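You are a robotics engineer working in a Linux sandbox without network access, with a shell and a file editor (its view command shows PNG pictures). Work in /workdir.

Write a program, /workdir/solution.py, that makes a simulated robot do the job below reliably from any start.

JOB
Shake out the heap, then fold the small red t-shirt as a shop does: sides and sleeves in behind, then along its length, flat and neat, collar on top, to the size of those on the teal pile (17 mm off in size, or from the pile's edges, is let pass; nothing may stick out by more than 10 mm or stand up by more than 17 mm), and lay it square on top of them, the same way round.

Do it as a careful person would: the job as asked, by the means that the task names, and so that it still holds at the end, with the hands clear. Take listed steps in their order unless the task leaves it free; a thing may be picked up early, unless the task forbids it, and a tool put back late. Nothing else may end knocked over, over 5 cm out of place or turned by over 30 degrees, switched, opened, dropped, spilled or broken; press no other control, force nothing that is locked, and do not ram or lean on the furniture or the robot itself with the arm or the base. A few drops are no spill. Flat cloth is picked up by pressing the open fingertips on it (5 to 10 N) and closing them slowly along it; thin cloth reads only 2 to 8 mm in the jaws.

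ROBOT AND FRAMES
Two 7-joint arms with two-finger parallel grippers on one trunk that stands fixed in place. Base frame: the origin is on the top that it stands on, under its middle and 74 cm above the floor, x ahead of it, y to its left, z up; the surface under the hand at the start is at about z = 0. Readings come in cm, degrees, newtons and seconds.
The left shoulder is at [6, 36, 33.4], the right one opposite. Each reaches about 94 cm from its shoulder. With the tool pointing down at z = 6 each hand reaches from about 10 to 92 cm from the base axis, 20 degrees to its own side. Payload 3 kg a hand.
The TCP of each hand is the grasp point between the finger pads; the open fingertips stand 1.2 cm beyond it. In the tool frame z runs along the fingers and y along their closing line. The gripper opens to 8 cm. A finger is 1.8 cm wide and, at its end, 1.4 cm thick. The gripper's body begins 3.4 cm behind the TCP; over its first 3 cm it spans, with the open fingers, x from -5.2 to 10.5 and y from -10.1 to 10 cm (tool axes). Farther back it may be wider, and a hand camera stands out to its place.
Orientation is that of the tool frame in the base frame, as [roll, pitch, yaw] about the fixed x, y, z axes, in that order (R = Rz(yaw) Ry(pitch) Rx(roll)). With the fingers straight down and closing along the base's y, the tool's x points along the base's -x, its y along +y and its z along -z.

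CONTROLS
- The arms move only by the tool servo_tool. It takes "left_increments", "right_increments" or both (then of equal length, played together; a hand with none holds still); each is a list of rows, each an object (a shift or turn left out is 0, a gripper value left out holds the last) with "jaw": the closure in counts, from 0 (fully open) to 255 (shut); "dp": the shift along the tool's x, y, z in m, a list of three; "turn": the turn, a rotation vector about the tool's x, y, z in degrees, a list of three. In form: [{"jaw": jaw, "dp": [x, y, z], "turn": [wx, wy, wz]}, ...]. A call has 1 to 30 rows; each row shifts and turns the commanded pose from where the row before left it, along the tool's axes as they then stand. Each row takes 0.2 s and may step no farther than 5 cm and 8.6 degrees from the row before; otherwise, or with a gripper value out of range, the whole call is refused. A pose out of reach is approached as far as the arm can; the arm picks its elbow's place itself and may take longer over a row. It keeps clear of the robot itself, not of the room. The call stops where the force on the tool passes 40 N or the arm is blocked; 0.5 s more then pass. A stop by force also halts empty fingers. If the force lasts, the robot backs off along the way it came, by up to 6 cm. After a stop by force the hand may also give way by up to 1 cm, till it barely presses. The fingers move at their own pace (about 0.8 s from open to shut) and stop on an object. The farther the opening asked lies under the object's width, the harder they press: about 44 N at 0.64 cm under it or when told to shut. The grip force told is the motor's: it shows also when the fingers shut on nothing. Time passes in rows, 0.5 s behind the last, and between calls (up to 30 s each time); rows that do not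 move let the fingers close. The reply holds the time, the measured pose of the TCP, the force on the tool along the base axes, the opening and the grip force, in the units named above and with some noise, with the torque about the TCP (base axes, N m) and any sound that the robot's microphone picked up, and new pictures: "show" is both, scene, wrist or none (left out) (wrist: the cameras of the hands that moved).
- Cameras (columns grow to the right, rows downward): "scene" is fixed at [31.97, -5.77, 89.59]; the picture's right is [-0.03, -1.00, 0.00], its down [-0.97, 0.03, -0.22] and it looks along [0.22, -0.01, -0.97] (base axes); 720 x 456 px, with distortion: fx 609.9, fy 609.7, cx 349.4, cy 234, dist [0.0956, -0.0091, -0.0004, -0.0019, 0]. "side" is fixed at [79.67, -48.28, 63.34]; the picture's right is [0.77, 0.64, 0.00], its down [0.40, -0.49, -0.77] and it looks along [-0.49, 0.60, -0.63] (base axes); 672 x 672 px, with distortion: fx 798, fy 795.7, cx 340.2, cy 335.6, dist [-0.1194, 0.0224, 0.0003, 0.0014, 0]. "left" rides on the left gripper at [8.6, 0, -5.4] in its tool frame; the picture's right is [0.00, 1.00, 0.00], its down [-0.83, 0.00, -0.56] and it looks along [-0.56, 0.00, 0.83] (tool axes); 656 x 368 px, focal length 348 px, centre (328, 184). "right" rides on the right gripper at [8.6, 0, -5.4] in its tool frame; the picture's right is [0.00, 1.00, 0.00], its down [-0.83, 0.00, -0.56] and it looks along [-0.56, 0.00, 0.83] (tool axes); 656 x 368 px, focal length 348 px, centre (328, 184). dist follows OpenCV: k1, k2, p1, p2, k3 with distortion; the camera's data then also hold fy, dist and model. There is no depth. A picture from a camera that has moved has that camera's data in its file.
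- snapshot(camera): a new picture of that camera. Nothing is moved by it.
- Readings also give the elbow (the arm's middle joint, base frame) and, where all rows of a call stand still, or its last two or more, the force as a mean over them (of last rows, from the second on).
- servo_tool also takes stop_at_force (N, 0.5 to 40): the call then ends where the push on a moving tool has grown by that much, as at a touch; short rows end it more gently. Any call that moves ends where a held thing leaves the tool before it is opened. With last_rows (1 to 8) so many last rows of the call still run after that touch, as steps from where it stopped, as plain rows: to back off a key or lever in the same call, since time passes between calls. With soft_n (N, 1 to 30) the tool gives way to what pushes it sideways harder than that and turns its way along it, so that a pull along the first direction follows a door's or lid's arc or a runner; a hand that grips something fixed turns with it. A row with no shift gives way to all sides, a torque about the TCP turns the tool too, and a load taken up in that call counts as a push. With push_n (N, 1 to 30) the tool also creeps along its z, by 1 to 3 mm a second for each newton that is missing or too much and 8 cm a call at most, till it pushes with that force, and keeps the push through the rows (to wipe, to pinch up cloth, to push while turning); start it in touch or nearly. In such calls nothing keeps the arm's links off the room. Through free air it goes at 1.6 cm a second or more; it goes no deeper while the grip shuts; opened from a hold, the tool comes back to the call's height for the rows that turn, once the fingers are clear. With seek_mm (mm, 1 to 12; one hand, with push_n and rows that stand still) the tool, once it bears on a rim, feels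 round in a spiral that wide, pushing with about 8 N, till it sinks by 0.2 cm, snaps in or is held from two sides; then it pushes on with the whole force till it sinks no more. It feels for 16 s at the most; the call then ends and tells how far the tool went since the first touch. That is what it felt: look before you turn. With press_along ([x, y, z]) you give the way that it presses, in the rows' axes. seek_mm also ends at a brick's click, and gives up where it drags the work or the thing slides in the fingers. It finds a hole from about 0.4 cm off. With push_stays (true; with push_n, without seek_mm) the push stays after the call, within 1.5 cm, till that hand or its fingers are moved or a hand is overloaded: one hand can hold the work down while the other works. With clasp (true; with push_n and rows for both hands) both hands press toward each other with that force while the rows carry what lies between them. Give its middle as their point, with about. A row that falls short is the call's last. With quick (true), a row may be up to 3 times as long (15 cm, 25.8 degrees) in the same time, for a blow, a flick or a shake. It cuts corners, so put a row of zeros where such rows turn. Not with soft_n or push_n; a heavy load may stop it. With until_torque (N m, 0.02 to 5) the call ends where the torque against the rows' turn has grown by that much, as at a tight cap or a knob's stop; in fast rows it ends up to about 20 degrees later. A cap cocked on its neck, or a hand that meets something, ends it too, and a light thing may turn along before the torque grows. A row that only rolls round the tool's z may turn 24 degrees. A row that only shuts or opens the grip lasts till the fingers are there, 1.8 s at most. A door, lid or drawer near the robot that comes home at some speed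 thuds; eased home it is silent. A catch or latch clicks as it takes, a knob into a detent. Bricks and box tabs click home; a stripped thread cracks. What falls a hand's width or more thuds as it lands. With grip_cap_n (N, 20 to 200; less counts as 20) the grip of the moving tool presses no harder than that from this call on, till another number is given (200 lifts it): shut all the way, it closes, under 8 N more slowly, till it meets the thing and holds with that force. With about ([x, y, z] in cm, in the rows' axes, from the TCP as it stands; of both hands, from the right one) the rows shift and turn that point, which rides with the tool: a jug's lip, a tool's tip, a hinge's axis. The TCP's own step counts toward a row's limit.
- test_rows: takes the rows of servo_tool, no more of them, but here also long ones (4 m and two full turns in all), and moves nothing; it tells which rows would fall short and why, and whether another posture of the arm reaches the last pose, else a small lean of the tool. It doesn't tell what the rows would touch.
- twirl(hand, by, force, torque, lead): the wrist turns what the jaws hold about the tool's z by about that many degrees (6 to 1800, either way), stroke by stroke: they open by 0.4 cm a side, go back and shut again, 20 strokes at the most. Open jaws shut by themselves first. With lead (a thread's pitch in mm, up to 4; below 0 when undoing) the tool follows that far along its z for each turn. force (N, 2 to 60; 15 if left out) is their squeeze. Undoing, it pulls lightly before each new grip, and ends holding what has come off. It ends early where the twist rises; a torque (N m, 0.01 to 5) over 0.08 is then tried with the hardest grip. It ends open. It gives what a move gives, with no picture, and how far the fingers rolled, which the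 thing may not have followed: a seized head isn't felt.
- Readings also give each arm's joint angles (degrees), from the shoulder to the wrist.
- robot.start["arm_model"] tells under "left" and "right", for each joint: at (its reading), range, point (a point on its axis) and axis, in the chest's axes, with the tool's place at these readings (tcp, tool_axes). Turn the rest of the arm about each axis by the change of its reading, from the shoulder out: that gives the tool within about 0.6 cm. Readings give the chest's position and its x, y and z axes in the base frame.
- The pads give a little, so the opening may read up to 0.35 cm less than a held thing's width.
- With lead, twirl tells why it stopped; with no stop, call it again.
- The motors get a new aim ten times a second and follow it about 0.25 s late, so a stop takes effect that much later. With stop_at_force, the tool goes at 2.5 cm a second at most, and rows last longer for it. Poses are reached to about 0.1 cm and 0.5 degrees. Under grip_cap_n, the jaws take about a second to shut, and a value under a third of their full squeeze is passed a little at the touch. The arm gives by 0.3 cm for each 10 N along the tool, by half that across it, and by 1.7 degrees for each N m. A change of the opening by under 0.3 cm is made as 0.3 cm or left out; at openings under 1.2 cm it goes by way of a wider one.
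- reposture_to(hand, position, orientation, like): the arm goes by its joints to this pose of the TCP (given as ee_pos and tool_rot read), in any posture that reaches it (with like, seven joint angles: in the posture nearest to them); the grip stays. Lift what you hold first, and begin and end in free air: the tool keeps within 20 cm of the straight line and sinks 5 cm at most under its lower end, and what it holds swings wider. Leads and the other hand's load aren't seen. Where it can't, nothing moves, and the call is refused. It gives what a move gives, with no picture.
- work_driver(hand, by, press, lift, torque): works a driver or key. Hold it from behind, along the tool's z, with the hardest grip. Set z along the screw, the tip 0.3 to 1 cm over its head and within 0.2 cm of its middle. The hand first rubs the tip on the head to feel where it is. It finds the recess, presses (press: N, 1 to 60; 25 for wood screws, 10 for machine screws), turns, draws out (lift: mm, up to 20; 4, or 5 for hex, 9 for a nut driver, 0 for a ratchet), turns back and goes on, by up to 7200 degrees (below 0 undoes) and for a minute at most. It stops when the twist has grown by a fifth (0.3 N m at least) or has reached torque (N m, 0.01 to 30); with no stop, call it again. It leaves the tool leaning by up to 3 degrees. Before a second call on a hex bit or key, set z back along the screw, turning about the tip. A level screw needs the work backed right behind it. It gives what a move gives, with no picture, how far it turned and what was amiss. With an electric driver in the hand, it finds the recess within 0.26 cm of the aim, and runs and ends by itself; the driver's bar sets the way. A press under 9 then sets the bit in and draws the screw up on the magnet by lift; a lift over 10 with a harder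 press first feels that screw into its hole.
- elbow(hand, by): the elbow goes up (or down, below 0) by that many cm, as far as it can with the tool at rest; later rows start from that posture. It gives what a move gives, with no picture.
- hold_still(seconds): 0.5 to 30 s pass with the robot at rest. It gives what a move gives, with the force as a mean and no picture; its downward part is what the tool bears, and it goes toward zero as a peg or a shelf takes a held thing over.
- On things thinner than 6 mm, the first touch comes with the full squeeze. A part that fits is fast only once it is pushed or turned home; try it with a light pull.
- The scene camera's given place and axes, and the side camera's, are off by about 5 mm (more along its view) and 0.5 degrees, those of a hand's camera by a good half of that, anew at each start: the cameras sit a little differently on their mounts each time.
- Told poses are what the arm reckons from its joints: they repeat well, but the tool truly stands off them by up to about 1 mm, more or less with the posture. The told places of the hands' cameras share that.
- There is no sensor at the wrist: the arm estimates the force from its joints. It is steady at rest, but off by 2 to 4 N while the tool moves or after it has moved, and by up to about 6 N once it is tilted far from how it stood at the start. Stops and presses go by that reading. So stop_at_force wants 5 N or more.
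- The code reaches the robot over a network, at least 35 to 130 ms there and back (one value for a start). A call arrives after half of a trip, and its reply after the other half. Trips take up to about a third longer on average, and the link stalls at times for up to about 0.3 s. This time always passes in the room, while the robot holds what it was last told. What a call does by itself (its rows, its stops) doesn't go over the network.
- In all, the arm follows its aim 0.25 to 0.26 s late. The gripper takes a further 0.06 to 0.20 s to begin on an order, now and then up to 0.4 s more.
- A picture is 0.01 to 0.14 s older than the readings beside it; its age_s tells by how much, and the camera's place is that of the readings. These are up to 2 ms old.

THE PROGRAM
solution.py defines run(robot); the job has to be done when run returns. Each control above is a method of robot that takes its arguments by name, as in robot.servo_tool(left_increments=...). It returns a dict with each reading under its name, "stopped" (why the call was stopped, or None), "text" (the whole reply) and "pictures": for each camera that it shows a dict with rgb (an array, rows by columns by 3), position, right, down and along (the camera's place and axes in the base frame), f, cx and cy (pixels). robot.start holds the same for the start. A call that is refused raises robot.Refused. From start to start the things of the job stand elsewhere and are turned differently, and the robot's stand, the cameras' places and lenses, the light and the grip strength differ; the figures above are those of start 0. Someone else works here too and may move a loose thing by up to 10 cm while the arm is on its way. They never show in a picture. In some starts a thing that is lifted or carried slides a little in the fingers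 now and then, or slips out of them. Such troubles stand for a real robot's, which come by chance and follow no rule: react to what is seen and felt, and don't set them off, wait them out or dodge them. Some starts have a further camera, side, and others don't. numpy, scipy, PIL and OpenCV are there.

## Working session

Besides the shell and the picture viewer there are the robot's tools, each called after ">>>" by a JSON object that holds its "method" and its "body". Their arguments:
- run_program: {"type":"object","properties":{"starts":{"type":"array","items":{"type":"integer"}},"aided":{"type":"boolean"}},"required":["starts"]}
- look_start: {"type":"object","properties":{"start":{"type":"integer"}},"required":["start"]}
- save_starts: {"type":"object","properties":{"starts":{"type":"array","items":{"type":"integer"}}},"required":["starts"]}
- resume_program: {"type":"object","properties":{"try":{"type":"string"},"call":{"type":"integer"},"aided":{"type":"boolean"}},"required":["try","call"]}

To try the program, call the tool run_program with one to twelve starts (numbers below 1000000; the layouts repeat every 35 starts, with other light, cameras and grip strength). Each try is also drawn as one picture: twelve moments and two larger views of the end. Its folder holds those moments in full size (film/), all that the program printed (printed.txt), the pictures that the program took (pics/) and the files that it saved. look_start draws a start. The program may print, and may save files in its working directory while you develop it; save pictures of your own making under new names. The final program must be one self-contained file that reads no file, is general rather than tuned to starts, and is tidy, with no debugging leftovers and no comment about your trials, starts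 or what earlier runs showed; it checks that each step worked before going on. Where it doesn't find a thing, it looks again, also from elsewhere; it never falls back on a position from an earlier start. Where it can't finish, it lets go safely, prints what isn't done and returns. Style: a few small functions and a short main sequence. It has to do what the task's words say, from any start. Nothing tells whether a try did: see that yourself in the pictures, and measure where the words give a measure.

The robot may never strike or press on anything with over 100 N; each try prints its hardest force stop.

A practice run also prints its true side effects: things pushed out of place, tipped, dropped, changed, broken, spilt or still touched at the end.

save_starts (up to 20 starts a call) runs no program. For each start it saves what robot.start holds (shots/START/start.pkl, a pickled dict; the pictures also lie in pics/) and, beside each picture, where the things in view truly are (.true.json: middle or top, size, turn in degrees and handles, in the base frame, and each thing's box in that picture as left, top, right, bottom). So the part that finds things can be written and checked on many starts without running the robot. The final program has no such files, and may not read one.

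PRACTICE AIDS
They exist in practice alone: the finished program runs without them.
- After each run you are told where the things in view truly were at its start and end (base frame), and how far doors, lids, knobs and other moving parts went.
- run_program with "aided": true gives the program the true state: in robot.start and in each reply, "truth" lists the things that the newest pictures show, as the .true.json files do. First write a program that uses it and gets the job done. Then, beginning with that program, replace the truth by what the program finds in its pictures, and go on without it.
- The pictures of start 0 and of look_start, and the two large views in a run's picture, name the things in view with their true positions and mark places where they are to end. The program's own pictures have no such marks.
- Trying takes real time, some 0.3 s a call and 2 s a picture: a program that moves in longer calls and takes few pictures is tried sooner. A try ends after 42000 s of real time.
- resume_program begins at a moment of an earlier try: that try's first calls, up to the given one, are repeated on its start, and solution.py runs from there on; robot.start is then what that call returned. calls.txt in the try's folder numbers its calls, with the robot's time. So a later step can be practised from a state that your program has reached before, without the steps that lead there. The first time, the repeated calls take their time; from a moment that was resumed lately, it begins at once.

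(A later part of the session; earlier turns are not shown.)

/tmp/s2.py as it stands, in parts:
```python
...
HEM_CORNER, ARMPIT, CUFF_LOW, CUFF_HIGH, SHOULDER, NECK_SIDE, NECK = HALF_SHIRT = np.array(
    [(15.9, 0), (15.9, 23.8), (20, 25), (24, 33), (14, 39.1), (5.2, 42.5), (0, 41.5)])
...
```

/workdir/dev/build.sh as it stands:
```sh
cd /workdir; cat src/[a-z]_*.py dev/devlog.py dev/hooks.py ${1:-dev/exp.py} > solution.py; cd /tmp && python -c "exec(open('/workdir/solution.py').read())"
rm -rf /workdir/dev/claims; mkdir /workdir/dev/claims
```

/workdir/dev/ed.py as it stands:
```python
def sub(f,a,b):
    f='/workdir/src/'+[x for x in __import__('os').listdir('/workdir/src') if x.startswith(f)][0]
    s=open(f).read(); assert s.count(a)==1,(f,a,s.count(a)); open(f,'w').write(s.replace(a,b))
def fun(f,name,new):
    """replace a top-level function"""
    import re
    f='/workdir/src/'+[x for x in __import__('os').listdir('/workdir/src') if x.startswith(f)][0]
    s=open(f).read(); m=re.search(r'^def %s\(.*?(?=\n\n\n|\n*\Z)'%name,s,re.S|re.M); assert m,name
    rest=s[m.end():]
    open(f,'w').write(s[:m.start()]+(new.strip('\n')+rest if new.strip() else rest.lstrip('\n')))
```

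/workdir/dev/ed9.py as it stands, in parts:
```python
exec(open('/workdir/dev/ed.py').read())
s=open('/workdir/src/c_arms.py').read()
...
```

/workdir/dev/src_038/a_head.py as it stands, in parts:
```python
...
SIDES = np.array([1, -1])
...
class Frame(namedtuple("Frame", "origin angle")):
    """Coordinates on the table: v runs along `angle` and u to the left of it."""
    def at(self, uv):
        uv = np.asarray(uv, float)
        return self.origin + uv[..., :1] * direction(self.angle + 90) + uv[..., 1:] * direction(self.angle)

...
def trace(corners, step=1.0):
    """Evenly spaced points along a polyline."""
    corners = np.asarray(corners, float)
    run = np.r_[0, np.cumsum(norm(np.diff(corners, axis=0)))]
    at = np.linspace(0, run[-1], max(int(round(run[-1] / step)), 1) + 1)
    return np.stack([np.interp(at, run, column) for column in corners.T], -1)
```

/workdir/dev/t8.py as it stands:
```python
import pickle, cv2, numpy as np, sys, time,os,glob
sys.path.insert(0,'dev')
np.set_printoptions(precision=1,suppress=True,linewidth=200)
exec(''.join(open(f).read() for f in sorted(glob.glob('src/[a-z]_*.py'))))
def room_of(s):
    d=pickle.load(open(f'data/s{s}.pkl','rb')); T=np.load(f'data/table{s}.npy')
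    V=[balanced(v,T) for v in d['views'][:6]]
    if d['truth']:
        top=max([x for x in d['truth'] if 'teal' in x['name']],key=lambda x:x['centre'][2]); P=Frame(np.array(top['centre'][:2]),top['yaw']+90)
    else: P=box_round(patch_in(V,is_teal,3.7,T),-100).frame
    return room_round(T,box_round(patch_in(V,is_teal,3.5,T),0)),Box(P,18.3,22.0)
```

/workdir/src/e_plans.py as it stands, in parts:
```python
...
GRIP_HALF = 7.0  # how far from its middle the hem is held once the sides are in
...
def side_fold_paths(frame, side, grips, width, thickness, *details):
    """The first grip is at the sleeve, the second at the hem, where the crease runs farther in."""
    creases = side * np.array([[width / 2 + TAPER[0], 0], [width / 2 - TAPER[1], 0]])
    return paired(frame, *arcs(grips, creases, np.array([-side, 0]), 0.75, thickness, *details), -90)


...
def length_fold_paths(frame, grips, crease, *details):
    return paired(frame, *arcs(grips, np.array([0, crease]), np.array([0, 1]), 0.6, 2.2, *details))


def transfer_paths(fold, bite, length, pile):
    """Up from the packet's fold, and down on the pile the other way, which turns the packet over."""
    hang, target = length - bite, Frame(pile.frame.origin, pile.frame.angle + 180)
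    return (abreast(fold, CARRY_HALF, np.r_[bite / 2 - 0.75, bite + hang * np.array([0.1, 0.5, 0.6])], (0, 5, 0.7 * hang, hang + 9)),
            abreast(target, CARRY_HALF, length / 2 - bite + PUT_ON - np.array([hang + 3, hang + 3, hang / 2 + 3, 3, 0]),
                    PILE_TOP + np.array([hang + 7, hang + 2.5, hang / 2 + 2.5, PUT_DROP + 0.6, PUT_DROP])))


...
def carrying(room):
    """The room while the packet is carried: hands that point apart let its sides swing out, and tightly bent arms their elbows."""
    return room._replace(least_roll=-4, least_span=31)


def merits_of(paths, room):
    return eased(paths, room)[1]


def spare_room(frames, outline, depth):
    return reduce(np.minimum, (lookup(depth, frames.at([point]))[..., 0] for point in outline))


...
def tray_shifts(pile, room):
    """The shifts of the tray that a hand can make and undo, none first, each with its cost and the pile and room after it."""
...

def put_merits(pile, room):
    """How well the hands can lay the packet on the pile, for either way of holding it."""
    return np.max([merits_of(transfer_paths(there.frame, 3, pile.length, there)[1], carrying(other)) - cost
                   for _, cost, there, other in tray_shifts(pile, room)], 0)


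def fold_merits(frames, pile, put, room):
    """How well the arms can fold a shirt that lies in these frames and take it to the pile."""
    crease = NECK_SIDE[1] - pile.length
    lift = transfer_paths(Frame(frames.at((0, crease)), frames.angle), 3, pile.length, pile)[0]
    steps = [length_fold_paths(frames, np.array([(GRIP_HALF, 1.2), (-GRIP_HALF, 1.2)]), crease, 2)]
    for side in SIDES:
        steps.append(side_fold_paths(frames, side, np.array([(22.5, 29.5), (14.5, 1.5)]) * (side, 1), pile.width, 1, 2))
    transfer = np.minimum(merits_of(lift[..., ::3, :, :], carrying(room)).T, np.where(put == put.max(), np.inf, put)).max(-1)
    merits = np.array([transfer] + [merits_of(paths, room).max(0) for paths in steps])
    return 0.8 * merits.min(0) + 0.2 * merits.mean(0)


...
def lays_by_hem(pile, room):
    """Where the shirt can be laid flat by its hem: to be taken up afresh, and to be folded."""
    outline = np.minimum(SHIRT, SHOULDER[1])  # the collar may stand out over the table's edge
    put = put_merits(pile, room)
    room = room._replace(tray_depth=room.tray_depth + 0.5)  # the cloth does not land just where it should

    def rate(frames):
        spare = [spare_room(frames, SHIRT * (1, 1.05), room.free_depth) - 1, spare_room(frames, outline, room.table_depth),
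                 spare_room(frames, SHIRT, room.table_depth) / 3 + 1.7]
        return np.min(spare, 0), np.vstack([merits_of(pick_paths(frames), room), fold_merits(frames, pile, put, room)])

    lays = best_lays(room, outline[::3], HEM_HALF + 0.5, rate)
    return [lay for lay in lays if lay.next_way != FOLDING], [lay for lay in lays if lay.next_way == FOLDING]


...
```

```bash
cd /workdir && cat src/f_hands* src/g_steps*
```

```text
# ---------------------------------------------------------------- handling cloth

def approach(rig, station, opening, hands=BOTH):
    """Bring the empty hands down to a station from the roomiest place above it."""
    apart, shifts = station[:, :2] - station[::-1, :2], np.vstack([(0, 0), 5 * direction(np.arange(0, 360, 45))])
    above = np.array([moved(station, shift) for shift in shifts])
    above[..., :2] += np.clip(30 - norm(apart), 0, 4)[:, None] * unit(apart)
    above[..., 2] += 15
    above = eased(np.where(np.isin(BOTH, hands)[:, None], above, station), rig.room)[0]
    rig.jump(above[np.argmax(np.minimum(margins(above, rig.room), 4) - 0.1 * norm(shifts) - 0.02 * norm(above[..., 4:]).sum(1))])
    if lookup(rig.room.tray_depth, station[hands, :2]).max() > -20:
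        rig.go(moved(station, z=station[:, 2] + 5), hands=hands, opening=opening)
        rig.go(station, hands=hands, step=0.9)
    else:
        rig.go(moved(station, z=station[:, 2] + 3), station, hands=hands, opening=opening)


def press(rig, hands):
    """Press the fingertips down until they sink no farther."""
    for rows in (7, 4, 6, 6, 6):
        here = rig.station()
        rig.play([here] * rows, hands, push_n=7)
        if (here - rig.station())[:, 2].max() < 0.15:
            return


def pinch(rig, station, opening, toward, clear=1.0, hands=BOTH, down_to=np.inf, least=EMPTY_GAP):
    """Press the open fingertips on the cloth at a station and close them along it; tells whether they hold it.

    While they close, the hands shift by half the opening times `toward`: one finger then stands still.
    """
    start = station.copy()
    start[hands, :3] -= clear * tool_axes(start)[hands, 2]
    approach(rig, start, opening, hands)
    press(rig, hands)
    here, shut = rig.station(), np.linspace(0, 1, 7)
    here[:, 2] = np.minimum(here[:, 2], down_to + 0.015 * norm(here[:, 4:]))
    rig.play([moved(here, k * opening / 2 * toward) for k in np.r_[shut, 1, 1, 1]], hands, dict(enumerate(opening * (1 - shut))))
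    for _ in range(3):
        rig.play([moved(rig.station(), z=here[:, 2] + 1)], hands, {0: 0})
        if not rig.now["stopped"]:
            break
    if rig.gaps(hands).min() > least:
        return True
    let_go(rig, -toward, 1, hands=hands)
    return False


def let_go(rig, way, sweep, opening=2.4, hands=BOTH):
    """Open the fingers the way that the cloth is to fall, sweep on to lay its edge over, and rise."""
    here = rig.station()
    steps = [(k * opening / 2, 0) for k in (0.33, 0.67, 1)]
    steps += [(opening / 2 + k * sweep, z) for k, z in ((0.3, 0), (0.65, 0), (1, 0.2), (1.3, 1.5), (1.3, 5), (1.3, 8))]
    path = [moved(here, shift * way, here[:, 2] + z) for shift, z in steps]
    for _ in range(3):
        rig.play(path, hands, dict(enumerate(np.linspace(rig.gaps(hands).max(), opening, 4)[1:])))
        if rig.gaps(hands).min() > opening - 0.5 or not rig.is_at(here, hands):
            break
    if not rig.is_at(path[-1], hands):
        with suppress(Trouble):
            rig.go(path[-1], hands=hands, opening=opening)
    require(rig.gaps(hands).min() > opening - 0.5, "the fingers do not open")


def shake_and_lay(rig, lay, sweep):
    """Pull the hanging shirt taut between the hands, shake it, and lay it down."""
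    half = min(norm(np.diff(rig.station()[:, :2], axis=0))[0] / 2, lay.half - 1)
    spots = [abreast(lay.frame, np.r_[half, [lay.half] * 3], v + np.array([0, 0, -5, 5]), 47)[lay.way]
             for v in (40, 29, 18)]
    slack, taut = best_of(spots, rig.room, (0.4, 0.2, 0))[:2]
    rig.travel(slack, 47)
    rig.raise_elbows(BOTH, 9)
    rig.go(taut, step=0.5, stop_at_force=5)
    rig.check_hold()
    here = rig.station()
    flick = np.r_[5 * direction(lay.frame.angle), 2, 0, 0, 0]
    half = norm(np.diff(here[:, :2], axis=0))[0] / 2 - (0.5 if rig.now["stopped"] else 0.1)
    here[:, :2] = here[:, :2].mean(0) + half * unit(here[:, :2] - here[:, :2].mean(0))
    rig.play([here + k * flick for k in (0, 1, -1, 1, -1, 0, 0, 0)], quick=True)
    rig.check_hold()
    rig.go(eased(lay_paths(lay.frame, half)[lay.way, :-1], rig.room)[0], step=3.5)
    rig.check_hold()
    let_go(rig, -direction(lay.frame.angle), sweep, 4)


def spread_by_tips(rig, mask, tried, inset, lay):
    """Take the shirt by two far tips and lay it out, which lets its hem fall free; tells whether it was laid."""
    pairs, worth = far_tips(mask, tried)
    paths = np.concatenate([pick_paths(Frame((a + b) / 2, heading(a - b) - 90), norm(a - b) / 2 - inset, 0) for a, b in pairs])
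    if merits_of(paths, rig.room).max() < -2:
        fetch(rig, mask)
        return False
    path = best_of(paths, rig.room, np.repeat(2 * worth + CHANCE.normal(0, 0.5, len(worth)), 2))
    if not pinch(rig, path[0], 3.5, np.array([0.1, 0]), clear=3):
        return False
    rig.go(path[1:])
    shake_and_lay(rig, lay, 0)
    return True


def fold_over(rig, path, way, opening):
    """Pinch the cloth at the start of a path, carry it over and lay it down; tells whether the fingers got hold of it."""
    if not pinch(rig, path[0], opening, way):
        return False
    rig.go(path[1:-1], step=1.6)
    rig.check_hold()
    let_go(rig, way, 2)
    return True


def alone(frame, line, room):
    """The better hand's path through a line of [u, v, z], and that hand."""
    paths, merits = eased(single_paths(frame, np.asarray(line, float), room), room)
    hand = int(np.argmax(merits - 0.02 * np.abs(norm(frame.at(line[0][:2]) - SHOULDERS[:, :2]) - 50)))
    return paths[hand], (hand,)


def fetch(rig, mask):
    """Carry the shirt with one hand to a free place."""
    room = rig.room
    spot, goal = MAP_XY.reshape(-1, 2)[(depth_in(mask) + np.minimum(np.abs(room.tray_depth), 6)).argmax()], free_spot(room)
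    top, far = room.pile_top * (lookup(room.tray_depth, spot) > -4), norm(goal - spot)
    path, hands = alone(Frame(spot, heading(goal - spot)), [(0, 0, top), (0, far / 3, 42), (0, far - 6, 42), (0, far + 6, 4)], room)
    if pinch(rig, moved(path[0], z=path[0, :, 2] - top), 4, np.array([0.1, 0]), 3.5 + top, hands):
        rig.go(path[1:], hands=hands)
        let_go(rig, unit(goal - spot), 0, 5, hands)


def pat(rig, frame, lines, z, opening=2.0, spacing=4.0):
    """Press the cloth down to the height z, spot by spot along a polyline of [u, v]."""
    spots = trace(lines, spacing)[:, ::-1] * MIRROR
    path, hands = alone(Frame(frame.origin, frame.angle + 90), np.pad(spots, ((0, 0), (0, 1))), rig.room._replace(pile_top=-1))
    path[..., 4:] = path[norm(path[..., 4:]).sum(1).argmax(), :, 4:]
    approach(rig, moved(path[0], z=np.maximum(path[0, :, 2], z + 3.5)), opening, hands)
    for first in range(0, len(path), 6):
        rig.go(moved(rig.station(), z=z + 3.5), moved(path[first], z=z + 3.5), hands=hands)
        rig.play([moved(spot, z=z + up) for spot in path[first:first + 6] for up in (3.5, 0.8, 0, 0, 3.5)], hands)
        require(not rig.now["stopped"], "the patting was cut short")


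def slide_tray(rig, shift, may_pull):
    """Slide the tray along one of its axes by pressing on its rim, and look where it has gone."""
    before = look_at_tray(rig, rig.pile.frame)
    paths, found = slide_paths(before, shift, rig.room)
    choice = np.argmax(np.minimum(found, 0) + 0.01 * found - np.repeat((0, 3 if may_pull else np.inf), 2))
    path, hands = paths[choice], (choice % 2,)
    approach(rig, path[0], 8, hands)
    pressing = dict(push_n=10, press_along=(-tool_axes(path[0, hands[0]])[:, 2]).tolist())
    rig.play([rig.station()] * 8, hands, **pressing)
    rig.play(moved(path, z=rig.station()[:, 2]), hands, **pressing)
    rig.tray_shift += shift
    rig.go(moved(rig.station(), z=16), hands=hands)
    after = look_at_tray(rig, Frame(before.origin + 0.75 * shift, before.angle))
    rig.tray_shift += after.origin - before.origin - shift
    frame = Frame(after.at(before.local(rig.pile.frame.origin)), rig.pile.frame.angle + after.angle - before.angle)
    rig.pile = rig.pile._replace(frame=frame)
    rig.room = room_round(rig.room.table, rig.pile)


# ---------------------------------------------------------------- the steps of the job

Plans = namedtuple("Plans", "spread regrip fold")
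NO_POINTS = np.zeros((0, 2))
ATTEMPTS = 6  # at the whole job
ROUNDS = 10  # of shaking and laying in each attempt
LEAST_SPAN = 17.8  # a sleeve that reaches out less far is tucked under
SHORTER = 1.4  # the packet grows by this much as it hangs and is patted down
CREASE = 1.3  # the thick fold forms this far beyond the middle of the hands' way
ROUNDING = 0.5  # the pile's rounded edges make it look smaller by this much
COLLAR_TIPS = 0.7  # they stand out beyond the shoulders by the shirt's cut


def look_round(rig):
    """Find the table, the pile and the red shirt's mask, and take the shirt off the pile if it lies there."""
    for aside in (0, 8, -4, 0):
        pictures = survey(rig, aside)
        table = find_table(pictures) if rig.room.table is None else rig.room.table
        pictures = [balanced(picture, table) for picture in pictures]
        teal, red = (patch_in(pictures, test, 3.5, table) for test in (is_teal, is_red))
        if area(red) < 60:
            continue
        if area(teal) > 320 or (area(teal) > 200 and depth_in(teal)[red].max() < -3):
            survey_hook(pictures)
            rig.room = room_round(table, box_round(teal, 0))
            if area(red) < 500:  # a heap is tall, and seems larger than it is unless it is seen from behind as well
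                with suppress(Trouble):
                    pictures += opposite_views(rig, np.r_[MAP_XY[red].mean(0), 0], 0, 48, 20)
            return red_patch(pictures, table)
        if aside or rig.pile is not None:
            rig.room = room_round(table, box_round(teal | red, 0))
            fetch(rig, red)
    raise Trouble("the red shirt and the pile are not both in view")


def make_plans(rig):
    """Where to lay the shirt; None if the tray first had to be slid out of the way."""
    found = []

    def rate(pile, room):
        found.append(lays_by_hem(pile, room))
        return max(lay.merit for lay in found[-1][1]) + 0.5

    rig.pile = look_at_pile(rig)
    shift = helpful_shift(rig.pile, rig.room, rate)
    regrips, folds = found[0]
    note("plan", None, value=(max(lay.merit for lay in folds), shift))
    if shift.any():
        slide_tray(rig, shift, may_pull=True)
        return None
    if max(lay.merit for lay in folds) < 3 * LEAST_MERIT:
        raise NoRoom("there is no room on the table where both arms can fold the shirt")
    plan_hook(rig.room, rig.pile, (regrips, folds))
    return Plans(lays_to_spread(rig.room), regrips, folds)


def pile_has_moved(rig):
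    return norm(rig.pile.frame.origin - MAP_XY[rig.room.tray_depth > 0].mean(0)) > 2


def promise(lay, plans, face_down=False):
    """The merit of a lay with those that follow; the last has to turn the shirt over, so that its sleeves fall outward."""
    if face_down:
        sequel = max(promise(later, plans) for later in plans.regrip if later.way != lay.next_way)
        return min(lay.merit, sequel) - 0.8
    return min(lay.merit, plans.fold[1 - lay.next_way].merit) + 0.05 * lay.merit


def next_hem_lay(picks, face_down, plans):
    """The way to pick the hem and the lay to put it down; changing the way turns the shirt over."""
    options = [(min(picks[1 - lay.way] + 1, lay.merit) + 0.6, 1 - lay.way, lay) for lay in plans.fold if not face_down]
    for lay, way in product(plans.regrip, BOTH):
        options.append((min(picks[way] + 1, promise(lay, plans, face_down == (way == lay.way))), way, lay))
    return max(options, key=lambda option: option[0] + 0.01 * option[2].merit)[1:]


def lies_face_down(rig, frame, mask):
    collar = Frame(frame.at((0, max(collar_of(mask, frame, rig.room), NECK_SIDE[1]))), frame.angle)
    pictures = opposite_views(rig, np.r_[collar.at((0, -5)), 0], frame.angle, 32, 15)
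    note("neck", pictures, frame=tuple(collar), value=neckline_contrast(pictures, collar, 0.4))
    facing_hook(frame, neckline_contrast(pictures, collar, 0.4) < 1.1)
    return neckline_contrast(pictures, collar, 0.4) < 1.1


def look_at_spread(rig, frame):
    """The frame and mask of the shirt that was just laid, and how far its sleeves reach out; None for that if it is askew."""
    pictures, mask = close_look(rig, frame, 23, 0.3, 62)
    outline = BODY[lookup(rig.room.table_depth, frame.at(BODY)) > 1]
    frame = fitted(mask, frame, outline)
    spans = np.array([side * cuff_of(mask, frame, side)[0] for side in SIDES])
    note("flat", pictures, mask=mask, frame=tuple(frame), value=(misfit_of(mask, frame, outline), spans, bounds_of(mask, frame)[:, 1]))
    flat = misfit_of(mask, frame, outline) < 1.2 and collar_of(mask, frame, rig.room) > NECK[1] + 0.2
    return frame, mask, spans if flat else None


def shake_out(rig):
    """Shake the shirt and lay it until it lies flat and face down where it can be folded; returns its frame and mask."""
    plans, face_down, tried, misses = None, None, NO_POINTS, 0
    for count in range(ROUNDS):
        mask = look_round(rig)
        if plans is None or pile_has_moved(rig):
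            plans = make_plans(rig)
        if plans is None:
            continue
        hem, width, misfit = find_hem(mask, tried)
        note("survey", SURVEY, mask=mask, value=(misfit, width))
        if misfit > CHANCE.uniform(1.3, 1.8):
            lay = max(plans.spread, key=lambda lay: promise(lay, plans) if count < 2 else lay.merit + CHANCE.uniform(0, 1.5))
            face_down, misses = None, misses + 1
            if spread_by_tips(rig, mask, tried, 0.4 + 1.2 * misses, lay):
                tried, misses = rig.station()[:, :2], 0
            continue
        paths, picks = eased(pick_paths(hem, width / 2 - HEM_INSET), rig.room)
        if picks.max() < LEAST_MERIT:
            tried, face_down = paths[0, 0, :, :2], None
            continue
        way, lay = next_hem_lay(picks, face_down, plans)
        note("hem", None, value=(picks, way, lay.way, lay.next_way, lay.frame))
        if not pinch(rig, paths[way, 0], 3.2, direction(hem.angle)):
            continue
        rig.go(paths[way, 1:])
        shake_and_lay(rig, lay, 2 * (way != lay.way))
        tried, face_down = rig.station()[:, :2] if misfit > 1 else NO_POINTS, None
        frame, mask, spans = look_at_spread(rig, lay.frame)
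        if spans is None:
            continue
        tried, face_down = NO_POINTS, lies_face_down(rig, frame, mask)
        if face_down and lay.next_way == FOLDING and spans.min() > LEAST_SPAN:
            return frame, mask
    raise Trouble("the shirt does not come to lie flat")


def fold_side(rig, frame, mask, side):
    """Fold one side and its sleeve in over the back; returns the new mask."""
    thickness = np.array([1.5 + 0.6 * (side < 0), 1.5])[:, None, None]  # the second sleeve comes to lie on the first
    for bite in (2.2, 2.6, 3.0):
        mask = mask & (rig.room.tray_depth < -2.5)
        hem = edge_of(mask, frame, (side * 12, 10), (0, -1))[1]
        corner = edge_of(mask, frame, (0, hem + 2.5), (side, 0))
        grips = np.array([cuff_of(mask, frame, side) - (side * (bite + 0.6), 1), corner - (side * bite, 1.1)])
        path = best_of(side_fold_paths(frame, side, grips, rig.pile.width, thickness, 9, bite + 1.2), rig.room)
        folded = fold_over(rig, path, direction(frame.angle - 90 * side), bite + 1.2)
        pictures, mask = close_look(rig, frame, 21, 0.5, 60)
        if folded:
            break
    edges = np.array([edge_of(mask, frame, (0, v), (side, 0))[0] for v in (4, 12, 20, 28, 36)])
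    note("side", pictures, mask=mask, frame=tuple(frame), value=edges)
    require(np.abs(side * edges - rig.pile.width / 2).max() < 2.5, "a side is not folded in straight")
    return mask


def fold_length(rig, frame, mask):
    """Fold the hem up to the collar; returns the frame of the fold and the packet's length."""
    pile = rig.pile
    for bite in (2.4, 2.8, 3.2):
        frame, _ = centred(mask, frame, np.arange(4, 38, 3))
        grips = np.array([edge_of(mask, frame, (side * GRIP_HALF, 10), (0, -1)) + (0, bite) for side in SIDES])
        end = collar_of(mask, frame, rig.room)
        crease = end - pile.length + SHORTER
        path = best_of(length_fold_paths(frame, grips, crease - CREASE, 9, bite + 1.2), rig.room)
        if fold_over(rig, path, direction(frame.angle), bite + 1.2):
            break
        _, mask = close_look(rig, frame, 21, 0.5, 60)
    pictures, mask = close_look(rig, frame, crease + pile.length / 2, 1.2, 42)
    frame, widths = centred(mask, frame, crease + np.linspace(0.15, 0.75, 7) * pile.length)
    start, top = bounds_of(mask, frame)[:, 1]
    note("length", pictures, mask=mask, frame=tuple(frame), value=(widths, top - end, start - crease, end - start))
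    require(max(abs(widths.max() - pile.width), abs(start - crease), top - end - 1) < 2, "the packet has the wrong size")
    return Frame(frame.at((0, start)), frame.angle), end - start


def bring_pile_in_reach(rig, fold, length):
    """Look where the pile is now, and slide its tray if the hands cannot lay the packet on it there."""
    def rate(pile, room):
        packet = trace(np.array([(-0.5, 0), (0.5, 0), (0.5, 1), (-0.5, 1), (-0.5, 0)]) * (pile.width, length))
        merit = merits_of(np.concatenate(transfer_paths(fold, 3, length, pile), 1), carrying(room)).max()
        return merit if pile is rig.pile else min(merit, spare_room(fold, packet, -room.tray_depth) - 7)

    rig.pile = look_at_pile(rig)
    if pile_has_moved(rig):
        rig.room = room_round(rig.room.table, rig.pile)
        rig.pile = look_at_pile(rig)
    for _ in range(2):
        shift = helpful_shift(rig.pile, rig.room, rate)
        note("plan", None, value=(rate(rig.pile, rig.room), shift))
        if not shift.any():
            return
        slide_tray(rig, shift, may_pull=True)


def stack(rig, fold, length):
    """Take the packet by all layers of its fold and lay it on the pile, collar up."""
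    room, rig.room = rig.room, carrying(rig.room)
    for bite, down_to in ((3, 0.95), (3.3, 0.8), (3.3, 0.7)):
        lift, put = transfer_paths(fold, bite, length, rig.pile)
        path = best_of(np.concatenate([lift, put], 1), rig.room, least=LEAST_MERIT - 2)
        lift, put = np.split(path, [lift.shape[1]])
        if pinch(rig, lift[0], bite + 1.5, direction(fold.angle), 2.2, BOTH, down_to, 0.32):
            break
    else:
        raise Trouble("the fingers do not get hold of the packet")
    probe(rig, "pinched")
    rig.go(lift[1:], step=2)
    rig.travel(put[0], length + 6, step=2)
    probe(rig, "over")
    rig.check_hold()
    rig.go(put[1:], step=1.6)
    rig.check_hold()
    probe(rig, "put")
    let_go(rig, -direction(rig.pile.frame.angle), 0, 3)
    rig.room = room


def flatten(rig):
    """Pat the shirt on the pile down."""
    pat(rig, rig.pile.frame, [(8, 7), (8, -9), (4, -9), (4, 7), (-4, 7), (-4, -9), (-8, -9), (-8, 7)], PILE_TOP + 1.5)


def check_stack(rig):
    """Measure the shirt on the pile against what is let pass."""
    frame, *size = rig.pile
    pictures, mask = close_look(rig, frame, 0, PILE_TOP + 1.2, 42)
    bounds, edges = bounds_of(mask, frame), edges_of(mask, frame)
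    off = bounds - np.outer((-0.5, 0.5), np.add(size, ROUNDING))
    bare = patch_in(pictures, is_teal, PILE_TOP - 1, rig.room.table) & (depth_in(mask) < -2.5)
    collar = Frame(frame.at((bounds[:, 0].mean(), bounds[1, 1])), frame.angle)
    note("pile", pictures, mask=mask, frame=tuple(frame), value=(bounds[1] - bounds[0], edges[1] - edges[0], off.ravel(), np.abs(bounds - edges).ravel(), unevenness(pictures, mask, frame)))
    require(area(bare) < 4 and np.abs(off).max() < 1.7, "the shirt is not square on the pile")
    require(np.abs(off[1] - off[0]).max() < 1.7, "the shirt is not of the pile's size")
    require((np.abs(bounds - edges) < [[1, 1], [1, 1 + COLLAR_TIPS]]).all(), "a part of the shirt sticks out")
    require(unevenness(pictures, mask, frame) < 1.6, "a part of the shirt stands up")
    require(neckline_contrast(pictures, collar, PILE_TOP + 1.6) > 1, "the collar is not on top")


def put_tray_back(rig):
    """Push the tray back to where it stood, if it was slid away."""
    for _ in range(4):
        if norm(rig.tray_shift) < 2:
            return
        way = direction(wrap(rig.pile.frame.angle, heading(-rig.tray_shift), 90))
        slide_tray(rig, -(rig.tray_shift @ way) * way, may_pull=False)
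    require(norm(rig.tray_shift) < 4, "the tray is not back in its place")


def set_down(rig):
    """Put whatever the hands still hold on the table, and take them clear of it."""
    here, hands = rig.station(), tuple(hand for hand in BOTH if EMPTY_GAP < rig.gaps()[hand] < 1.5)
    if hands and here[hands, 2].min() > 14:
        low = moved(here, free_spot(rig.room) - here[hands, :2].mean(0), 14)
        with suppress(Trouble):
            rig.go(eased(low[None], rig.room)[0], hands=hands if norm(here[0, :2] - here[1, :2]) > 50 else BOTH, step=3)
    if hands:
        let_go(rig, np.zeros(2), 0, 4, hands)
    rig.jump(HOME)


def do_job(rig):
    frame, mask = shake_out(rig)
    for side in SIDES:
        mask = fold_side(rig, frame, mask, side)
    fold, length = fold_length(rig, frame, mask)
    bring_pile_in_reach(rig, fold, length)
    stack(rig, fold, length)
    flatten(rig)
    check_stack(rig)
    if rig.tray_shift.any():
        put_tray_back(rig)
        check_stack(rig)


def run(robot):
    rig = Rig(robot)
    for _ in range(ATTEMPTS):
        try:
            do_job(rig)
            print("The red shirt lies folded on the pile.")
            return
        except (Trouble, robot.Refused) as trouble:
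            print("Setback:", trouble)
            note("setback", None, value=str(trouble))
            with suppress(Trouble, robot.Refused):
                set_down(rig)
            if isinstance(trouble, NoRoom):
                break
    print("Not done: the red shirt does not lie neatly folded on the pile.")
    try:
        put_tray_back(rig)
    except (Trouble, robot.Refused):
        print("Not done: the tray is not back in its place.")
```

```bash
cd /workdir && cat dev/t49.py dev/e35.py dev/hooks.py dev/devlog.py; cat dev/ed.py
```

```text
exec(open('dev/t31.py').read().split("if __name__")[0].replace("air hand","air elbair hand"))
for s in map(int,sys.argv[1:]):
    try: room,pile=room_of(s)
    except Exception: continue
    t=time.time(); R,F=lays_by_hem(pile,room); l=max(F,key=lambda l:l.merit)
    pickle.dump([(l.merit,tuple(l.frame),l.way) for l in F],open(f'data/plans{s}.pkl','wb'))
    fold=Frame(l.frame.at((0,21.8)),l.frame.angle); length=21.2; o=[]
    def rate(p,r):
        packet = trace(np.array([(-0.5, 0), (0.5, 0), (0.5, 1), (-0.5, 1), (-0.5, 0)]) * (p.width, length))
        P=np.concatenate(transfer_paths(fold, 3, length, p), 1); m=merits_of(P,carrying(r)).max(); sp=spare_room(fold, packet, -r.tray_depth) - 7
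        if p is pile or min(m,sp)>-4: o.append('%s%s/%.0f'%('' if p is pile else (p.frame.origin-pile.frame.origin).round().astype(int),why(P,carrying(r)),sp))
        return m if p is pile else min(m,sp)
    sh=helpful_shift(pile,room,rate)
    print(s,'%.0f %.0f %.0f: %.1f'%(*l.frame.origin,l.frame.angle,l.merit),sh.round().astype(int) if sh.any() else '',*o,flush=True)
def experiment(rig):
    global RIG, ROUNDS, ATTEMPTS
    RIG = rig; ATTEMPTS = 2; ROUNDS = 8
    main(rig.robot)
RIG = None
def fmt(v):
    if isinstance(v, (list, tuple, np.ndarray)): return '[' + ' '.join(fmt(x) for x in v) + ']'
    return ('%.2f' % v).rstrip('0').rstrip('.') if isinstance(v, (float, np.floating)) else str(v)
def note(tag, pictures, value=None, **kw):
    if pictures: save(RIG, tag, pictures, value=value, **kw)
    log('NOTE', tag, RIG.robot.n, fmt(value), 'top', (RIG.robot.things.get('red') or {}).get('top_z') if pictures else '')
def truth_down(frame):
    c = frame.local(np.array(RIG.robot.things['red']['own_corners'])[:, :2]); return bool(c[0, 0] < c[1, 0])
def facing_hook(frame, said):
    if 'red' in RIG.robot.things and said != truth_down(frame): log('NOTE FACING WRONG'); return not said
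    return said
def plan_hook(room, pile, plans):
    pickle.dump(dict(room=tuple(room), pile=(tuple(pile.frame), pile.width, pile.length)), open('room.pkl', 'wb'))
    log('PILE', fmt(pile)); log('PLAN', fmt([l[:4] for p in plans for l in p])); return plans
def probe(rig, tag, cams=('left', 'right')):
    if 'red' not in rig.robot.things: return
    for c in cams: rig.robot.snapshot(camera=c)
    s = rig.station(); fr = Frame(s[:, :2].mean(0), heading(s[0, :2] - s[1, :2]) - 90); t = rig.robot.things['red']
    P = np.array(t['own_corners'] + [t['neck']])
    log('NOTE', tag, rig.robot.n, 'z', fmt(s[:, 2]), 'tilt', fmt(norm(s[:, 4:]).round()), fmt(np.c_[fr.local(P[:, :2]), P[:, 2]].round(1)))
def survey_hook(p):
    global SURVEY; SURVEY = p


# ---- dev
import pickle, time
LOG = open('log.txt', 'w')
def log(*a): print(*a, file=LOG, flush=True)
np.set_printoptions(precision=2, suppress=True, linewidth=200)
class Spy:
    def __init__(s, robot): s.r = robot; s.start = robot.start; s.n = 0; s.truth = robot.start.get('truth') or []; s.Refused = robot.Refused; s.clock = 0; s.saved = 0; s.things = {}
    def __getattr__(s, name):
        def call(**kw):
            t = time.time(); s.n += 1
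            try: r = getattr(s.r, name)(**kw)
            except s.Refused as e: log('REFUSED', s.n, name, kw.get('hand'), np.round(kw.get('position', 0), 1), e); raise
            for x in r.get('truth') or []:
                if 'red' in x['name']: s.things['red'] = x
                if 'shirt tray' in x['name']:
                    o = s.things.setdefault('tray', x)
                    if norm(np.subtract(x['centre'], o['centre'])) > 0.5: log('NOTE MOVED', s.n, np.subtract(x['centre'], o['centre'])[:2], x['yaw'] - o['yaw']); s.things['tray'] = x
            if 'left_ee_pos' in r and name != 'test_rows':
                g = Rig(s); g.now = r; s.clock = r['clock']
                log(f"#{s.n} real {time.time()-t:.0f} clk {r['clock']}", *[f"{h[0]} {g.pose(i).round(1).tolist()} F{r[h+'_force']} g{r[h+'_finger_gap']}" for i, h in enumerate(NAMES)],
                    str(r['stopped'])[:60], [k for k in kw if 'incr' not in k], len(kw.get('left_increments') or kw.get('right_increments') or []), name[:5],
                    'J', *[np.rint(r[h + '_joint angles']).astype(int).tolist() for h in NAMES], 'E', *[np.rint(r[h + '_elbow']).astype(int).tolist() for h in NAMES])
            for k in r:
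                if 'short' in k or 'out of reach' in k: log('SHORT', s.n, name[:4], k[0], str(r[k])[:40].split(' (')[0], str(r[k]).split('(', 1)[-1][:90])
            return r
        return call
def small(p): return dict(p, rgb=p['rgb'].astype(np.float16) if p['rgb'].dtype != np.uint8 else p['rgb'])
def save(rig, tag, pictures, **kw):
    s = rig.robot
    pickle.dump(dict(kw, tag=tag, n=s.n, clock=s.clock, truth=s.things.get('red'), pictures=[small(p) for p in pictures]), open(f'look{s.saved:02d}.pkl', 'wb')); s.saved += 1
    log('LOOK', s.saved - 1, tag, 'call', s.n, s.things.get('red'))
import os
def claim():
    for k in range(1000):
        try: os.mkdir(f'/workdir/dev/claims/{k}'); return k
        except FileExistsError: pass
def restore(run, look):
    r = pickle.load(open(f'/workdir/runs/{run}/room.pkl', 'rb')); pickle.dump(r, open('room.pkl', 'wb'))
    d = pickle.load(open(f'/workdir/runs/{run}/look{look:02d}.pkl', 'rb'))
    return Room(*r['room']), Box(Frame(*r['pile'][0]), *r['pile'][1:]), Frame(*d['frame']), d.get('mask')
def which(rig, table):
    """the entry of table {(run, call): ...} whose logged pose equals the present one"""
    import re
    best = []
    for (run, call) in table:
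        lines = [l for l in open(f'/workdir/runs/{run}/log.txt') if l.startswith('#') and int(l.split()[0][1:]) <= call]
        p = np.array([eval(x) for x in re.findall(r' [lr] (\[[^\]]*\])', lines[-1])])
        best.append((np.abs(p - rig.station())[:, :3].sum(), run, call))
    log('WHICH', sorted(best)); return min(best)[1:]
def looker(rig, room):
    def look(tag, frame, v, distance=55, z=0.3):
        pictures, mask = close_look(rig, room, frame, v, distance, z); save(rig, tag, pictures, mask=mask, frame=tuple(frame))
        t = rig.robot.things.get('red') or {}; print(tag, rig.robot.n, t.get('lies_open'), t.get('top_z'), end='; '); return mask
    return look
main = run
def run(robot):
    rig = Rig(Spy(robot))
    try: experiment(rig)
    except Trouble as e: print('TROUBLE', rig.robot.n, e); log('TROUBLE', e, rig.now['text'])
def sub(f,a,b):
    f='/workdir/src/'+[x for x in __import__('os').listdir('/workdir/src') if x.startswith(f)][0]
    s=open(f).read(); assert s.count(a)==1,(f,a,s.count(a)); open(f,'w').write(s.replace(a,b))
def fun(f,name,new):
    """replace a top-level function"""
    import re
    f='/workdir/src/'+[x for x in __import__('os').listdir('/workdir/src') if x.startswith(f)][0]
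    s=open(f).read(); m=re.search(r'^def %s\(.*?(?=\n\n\n|\n*\Z)'%name,s,re.S|re.M); assert m,name
    rest=s[m.end():]
    open(f,'w').write(s[:m.start()]+(new.strip('\n')+rest if new.strip() else rest.lstrip('\n')))
```

```bash
cd /workdir && cat dev/t31.py; cat > dev/t50.py <<'E'
exec(open('dev/t31.py').read().split("if __name__")[0].replace("air hand","air elbair hand"))
for s in map(int,sys.argv[1:]):
    try: room,pile=room_of(s)
    except Exception: continue
    print(s, pile.frame.origin.round(), round(pile.frame.angle), *['%s%s'%(sh.round().astype(int), (merits_of(transfer_paths(there.frame, 3, pile.length, there)[1], carrying(other))-cost).round(1)) for sh,cost,there,other in tray_shifts(pile,room)])
E
sh dev/build.sh dev/e35.py; python dev/t50.py 3 4 10 12 13 16 18 19 20 27 29 30
```

```text
"""t31.py layouts: what limits the fold frame"""
exec(open('dev/t8.py').read())
src=open('src/c_arms.py').read()
a=src[src.index('def arm_at'):src.index('def gap_between')].replace('def arm_at','def arm_terms').replace('return balls, np.min([','return np.array([').replace('room)], 0)','room)])'); exec(a)
T='far near twist bend col elbx lean x air hand'.split()
def why(paths,room,way=None):
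    P,M=eased(paths,room); w=M.argmax() if way is None else way; m=margins(P[w],room); k=m.argmin()
    if m[k]>1.9: return '%.1f'%M[w]
    t=np.array([arm_terms(h,P[w,k,h],room) for h in BOTH]); h,j=np.unravel_index(t.argmin(),t.shape)
    return '%.1f(w%d k%d %s)'%(M[w],w,k,'LR'[h]+T[j] if t.min()<m[k]+0.01 else 'gap')
if __name__=='__main__':
  for s in map(int,sys.argv[1:]):
    room,pile=room_of(s)
    for m,fr,w in sorted(pickle.load(open(f'data/plans{s}.pkl','rb')),key=lambda x:-x[0])[:1]:
        f=Frame(*fr); crease=20.5; o=np.minimum(SHIRT,SHOULDER[1])
        print(s,'%.1f'%m,f.origin,round(f.angle),'free %.1f tab %.1f'%(spare_room(f,SHIRT*(1,1.05),room.free_depth)-1,spare_room(f,o,room.table_depth)),'lay',why(lay_paths(f,14.8),room,w),
          'sides',*[why(side_fold_paths(f,side,np.array([(22.5,29.5),(14.5,1.5)])*(side,1),pile.width,1,2),room) for side in SIDES],
          'len',why(length_fold_paths(f,np.array([(7,2.4),(-7,2.4)]),crease,2),room),'lift',why(transfer_paths(Frame(f.at((0,crease)),f.angle),3,22,pile)[0],room))
3 [37. 49.] 189 [0 0][ -3.5 -22.2] [ 1 -7][-20.6 -21.1] [-1  7][-19.8 -29.9] [  2 -14][-22.9 -18.3] [-2 14][-26.4 -36.7] [  3 -21][-22.9 -19.5] [-3 21][-33.2 -43.6]
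4 [26. 16.] -103 [0 0][-29.8  -1.8] [-2 -7][-27.5  -2.4] [ 7 -2][-21.9  -1.8]
10 [26. 22.] 214 [0 0][-31.3 -12.4] [ 4 -6][-23.6 -13.9] [  8 -12][ -4.7 -14.7] [ 12 -17][ -1.7 -15.4]
12 [50. 39.] 198 [0 0][ -4.6 -20.3] [ 2 -7][ -1.2 -16.4] [-2  7][ -8.8 -26.7] [-4 13][-24.1 -32.3] [-6 20][-29.6 -38.2]
13 [45. 32.] 150 [0 0][  0.8 -13.1] [-4 -6][ -0.8 -14.7] [3 6][ -0.  -16.8] [ -7 -12][ -0.5 -15.5] [ 7 12][ -1.5 -26.1] [-11 -18][ -5.  -16.4]
16 [31. 16.] 221 [0 0][-19.7 -10.8] [-5 -5][-21.4 -12.5] [ 5 -5][ -3.2 -12.5] [  9 -11][ -1.2 -13.2] [ 14 -16][ -1.8 -14. ]
18 [35. 17.] 232 [0 0][-9.9 -8. ] [-4 -6][-8.8 -9.6] [ 6 -4][-2.1 -9.6] [11 -9][ -0.7 -10.4] [ 17 -13][ -1.4 -11.1]
19 [56.  0.] 162 [0 0][  1.3 -14.8] [-7  2][ -0.2 -16.6] [-2 -7][ -0.4 -16.6] [2 7][ -0.  -16.5] [-13   4][ -0.8 -17.3] [ -4 -13][ -1.  -17.2] [ 4 13][ -1.  -17.2] [-20   6][ -1.7 -18.1] [ -6 -20][ -1.5 -17.9] [ 6 20][ -1.1 -18.1]
20 [53. 28.] 154 [0 0][  1. -14.] [-3 -6][ -0.7 -15.6] [3 6][ -0.4 -17.1] [ -6 -13][ -0.6 -16. ] [ 6 13][ -2.8 -25.7] [ -9 -19][ -1.8 -16.9]
27 [40. 50.] 198 [0 0][ -7.3 -24.9] [ 2 -7][ -4.4 -21.7] [-2  7][-23. -32.] [  4 -13][ -1.1 -17.4] [-4 13][-29.  -38.2] [  6 -20][ -2.3 -18.2] [-6 20][-35.1 -44.6]
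29 [46. 43.] 198 [0 0][ -4.9 -21.1] [ 2 -7][ -0.7 -16.3] [-2  7][ -9.3 -27.8] [  4 -13][ -0.7 -17.1] [-4 13][-25.1 -33.7] [  6 -20][ -2.  -17.9] [-6 20][-30.8 -39.8]
30 [57. 14.] 185 [0 0][  2.  -15.7] [-7 -1][ -0.5 -17.5] [ 1 -7][ -0.3 -17.4] [-1  7][ -0.7 -17.4] [-14  -1][ -1.2 -18.2] [  1 -14][ -0.9 -18.1] [-1 14][ -1.4 -18. ] [-21  -2][ -2.3 -19.2] [  2 -21][ -1.9 -18.9] [-2 21][ -3.8 -22.3]
```

```bash
cd /workdir && cp -r src dev/src_041 && cat > dev/ed10.py <<'E'
exec(open('/workdir/dev/ed.py').read())
fun('e','put_merits','''
def best_put(pile, room):
    """With the tray slid to suit: how well either way of holding the packet lays it on the pile, the shift and the room."""
    return max(((merits_of(transfer_paths(there.frame, 3, pile.length, there)[1], carrying(other)) - cost, shift, other)
                for shift, cost, there, other in tray_shifts(pile, room)), key=lambda option: min(option[0].max(), -3.6))


def room_beside(fold, pile, room):
    """By how much a hand that slides the tray has room between it and the packet."""
    packet = trace(np.array([(-0.5, 0), (0.5, 0), (0.5, 1), (-0.5, 1), (-0.5, 0)]) * pile[1:], 4)
    return spare_room(fold, packet, -room.tray_depth) - 7
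''')
fun('e','fold_merits','''
def fold_merits(frames, pile, room, put, shift, put_room):
    """How well the arms can fold a shirt that lies in these frames and take it to the pile."""
    crease = NECK_SIDE[1] - pile.length
    fold = Frame(frames.at((0, crease)), frames.angle)
    steps = [length_fold_paths(frames, np.array([(GRIP_HALF, 1.2), (-GRIP_HALF, 1.2)]), crease, 2)]
    for side in SIDES:
        steps.append(side_fold_paths(frames, side, np.array([(22.5, 29.5), (14.5, 1.5)]) * (side, 1), pile.width, 1, 2))
    lift = merits_of(transfer_paths(fold, 3, pile.length, pile)[0][..., ::3, :, :], carrying(put_room))
    transfer = np.minimum(lift.T, np.where(put == put.max(), np.inf, put)).max(-1)
    if shift.any():
        transfer = np.minimum(transfer, room_beside(fold, pile, put_room))
    merits = np.array([transfer] + [merits_of(paths, room).max(0) for paths in steps])
    return 0.8 * merits.min(0) + 0.2 * merits.mean(0)
''')
sub('e','put = put_merits(pile, room)','put = best_put(pile, room)')
sub('e','fold_merits(frames, pile, put, room)','fold_merits(frames, pile, room, *put)')
sub('g','''        packet = trace(np.array([(-0.5, 0), (0.5, 0), (0.5, 1), (-0.5, 1), (-0.5, 0)]) * (pile.width, length))
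''','')
sub('g','min(merit, spare_room(fold, packet, -room.tray_depth) - 7)','min(merit, room_beside(fold, pile, room))')
E
python dev/ed10.py && sh dev/build.sh dev/e35.py && (python dev/t49.py 10 12 16 3 > /tmp/a.txt & python dev/t49.py 18 27 29 4 > /tmp/b.txt; wait; cat /tmp/a.txt /tmp/b.txt)
```

```text
10 31 -15 -6: 0.4 [ 12 -17] -15.7(w1 k0 gap)/21 [  8 -12]-2.4(w0 k4 Lnear)/7 [ 12 -17]1.1(w0 k1 gap)/-0
12 23 1 -25: 2.2 [ 2 -7] -4.1(w0 k8 Rfar)/17 [ 2 -7]1.2(w0 k8 Rfar)/9
16 34 -20 1: -0.6 [  9 -11] -15.7(w1 k0 gap)/16 [ 5 -5]-2.2(w0 k5 Lnear)/8 [  9 -11]1.1(w0 k6 gap)/1
3 33 24 -79: -0.0  -3.1(w0 k8 Rfar)/26
18 35 -22 4: -1.2 [ 6 -4] -9.8(w0 k6 Lnear)/15 [ 6 -4]-0.4(w0 k6 Lnear)/7
27 35 24 -80: 0.7 [  4 -13] -7.2(w0 k8 Rhand)/25 [ 2 -7]-1.9(w0 k8 Rfar)/18 [  4 -13]-0.1(w0 k0 gap)/11
29 24 1 -23: 2.2 [ 2 -7] -4.4(w0 k8 Rfar)/20 [ 2 -7]1.6/13
4 59 3 -102: -0.1  -0.4(w1 k0 gap)/12
```

```bash
cd /workdir && sed -i 's/min(option\[0\].max(), -3.6)/min(option[0].max(), LEAST_MERIT)/' src/e_plans.py && sh dev/build.sh dev/e35.py && for l in 10 16 19 0; do timeout 280 python dev/fake.py $l 2>&1 | tail -4 | cut -c1-200; done
```

```text
Setback: the shirt does not come to lie flat
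Setback: the shirt does not come to lie flat
Not done: the red shirt does not lie neatly folded on the pile.

Setback: the shirt does not come to lie flat
Setback: the shirt does not come to lie flat
Not done: the red shirt does not lie neatly folded on the pile.

Setback: the shirt does not come to lie flat
Setback: the shirt does not come to lie flat
Not done: the red shirt does not lie neatly folded on the pile.
```

```bash
cd /workdir && cat dev/fake.py; time python dev/fake.py all 2>&1 | tail -8 | cut -c1-200
```

```text
"""Kinematic stand-in that replays saved pictures: catches coding errors before a run."""
import sys,pickle,os,numpy as np
from scipy.spatial.transform import Rotation
class Fake:
    class Refused(Exception): pass
    def __init__(s,k):
        s.start=pickle.load(open(f'/workdir/shots/{k}/start.pkl','rb')); s.d=pickle.load(open(f'/workdir/data/s{k}.pkl','rb')); s.start['truth']=s.d['start']
        s.now={k:v for k,v in s.start.items() if k!='pictures'}
    def servo_tool(s,**kw):
        r=dict(s.now); r['stopped']=None
        for h in ('left','right'):
            p=np.array(r[h+'_ee_pos'],float); R=Rotation.from_euler('xyz',r[h+'_tool_rot'],degrees=True); rows=kw.get(h+'_increments',[]); assert len(rows)<=30
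            for row in rows:
                k=3 if kw.get('quick') else 1
                assert np.linalg.norm(row['dp'])<=0.05*k and np.linalg.norm(row['turn'])<=8.6*k,(row,np.linalg.norm(row['turn']))
                p=p+R.apply(row['dp'])*100; R=R*Rotation.from_rotvec(row['turn'],degrees=True)
                if 'jaw' in row: r[h+'_finger_gap']=max(8*(1-row['jaw']/255),0.4)
                if 'stop_at_force' in kw and p[2]<5.9 and p[1]>5 and len(kw)==2 and r[h+'_finger_gap']<1: r['stopped']='touch'; break
            r[h+'_ee_pos']=p.tolist(); r[h+'_tool_rot']=R.as_euler('xyz',degrees=True).tolist()
        r['clock']=round(r['clock']+0.5+0.2*len(kw.get('left_increments') or kw.get('right_increments')),1); s.now=r; return r
    def reposture_to(s,hand,position,orientation,like):
        s.now=dict(s.now,stopped=None,**{hand+'_ee_pos':position,hand+'_tool_rot':orientation}); return s.now
    def elbow(s,hand,by): return s.now
    def test_rows(s,**kw): return dict(text='would fall short' if np.random.rand()<0.5 else 'ok')
    def hold_still(s,seconds): return s.now
    def snapshot(s,camera):
        camera=camera.replace('scene','left')
        p=np.array(s.now[camera+'_ee_pos']); R=Rotation.from_euler('xyz',s.now[camera+'_tool_rot'],degrees=True)
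        c=p+R.apply([8.6,0,-5.4]); a=R.apply([-0.56,0,0.83])
        return dict(pictures={camera:min(s.d['views'],key=lambda v:np.linalg.norm(v['position']-c)+30*np.linalg.norm(v['along']-a))},truth=s.d['start'])
os.chdir('/tmp'); G={}; exec(compile(open('/workdir/solution.py').read(),'/workdir/solution.py','exec'),G)
if sys.argv[1]=='all':
    def L(f):
        d=pickle.load(open(f'/workdir/runs/{f}.pkl','rb'))
        for p in d['pictures']: p['rgb']=p['rgb'].astype(np.float32)
        return d
    sv=G['survey']; n=[0]
    def survey(rig,aside=0):
        r=sv(rig,0); n[0]+=1
        return r if n[0]<3 else [dict(p,rgb=p['rgb']*np.float32([200,176,140])-4) for p in L('012_start11/look00')['pictures']]
    G['survey']=survey; seq=iter(['012_start11/look01','016_start11/look01','016_start11/look03','016_start11/look04','016_start11/look05'])
    def close_look(*a):
        fr=sys._getframe(1); n=fr.f_code.co_name
        f={'look_at_spread':'012_start11/look01','fold_length':'016_start11/look04','check_stack':'016_start11/look05'}.get(n) or ('016_start11/look04' if a[4]<50 else '016_start11/look01' if fr.f_locals.get('side')==1 else '016_start11/look03')
        d=L(f); return d['pictures'],d['mask']
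    G['close_look']=close_look; ov=G['opposite_views']
    G['opposite_views']=lambda rig,t,a,d,s: L('012_start11/look02')['pictures'] if d==32 else ov(rig,t,a,d,s)
    G['next_hem_lay']=lambda p,f,plans:(0,plans.fold[0]._replace(frame=G['Frame'](*L('012_start11/look01')['frame']))); G['facing_hook']=lambda f,s:True; G['neckline_contrast']=lambda *a:0.5; G['LEAST_SPAN']=10; sys.argv=['','11']
for k in sys.argv[1:]: G['run'](Fake(int(k))); print()
Setback: the shirt is not square on the pile
Setback: the shirt is not square on the pile
Not done: the red shirt does not lie neatly folded on the pile.

real	1m6.836s
user	1m6.331s
sys	0m0.688s
```

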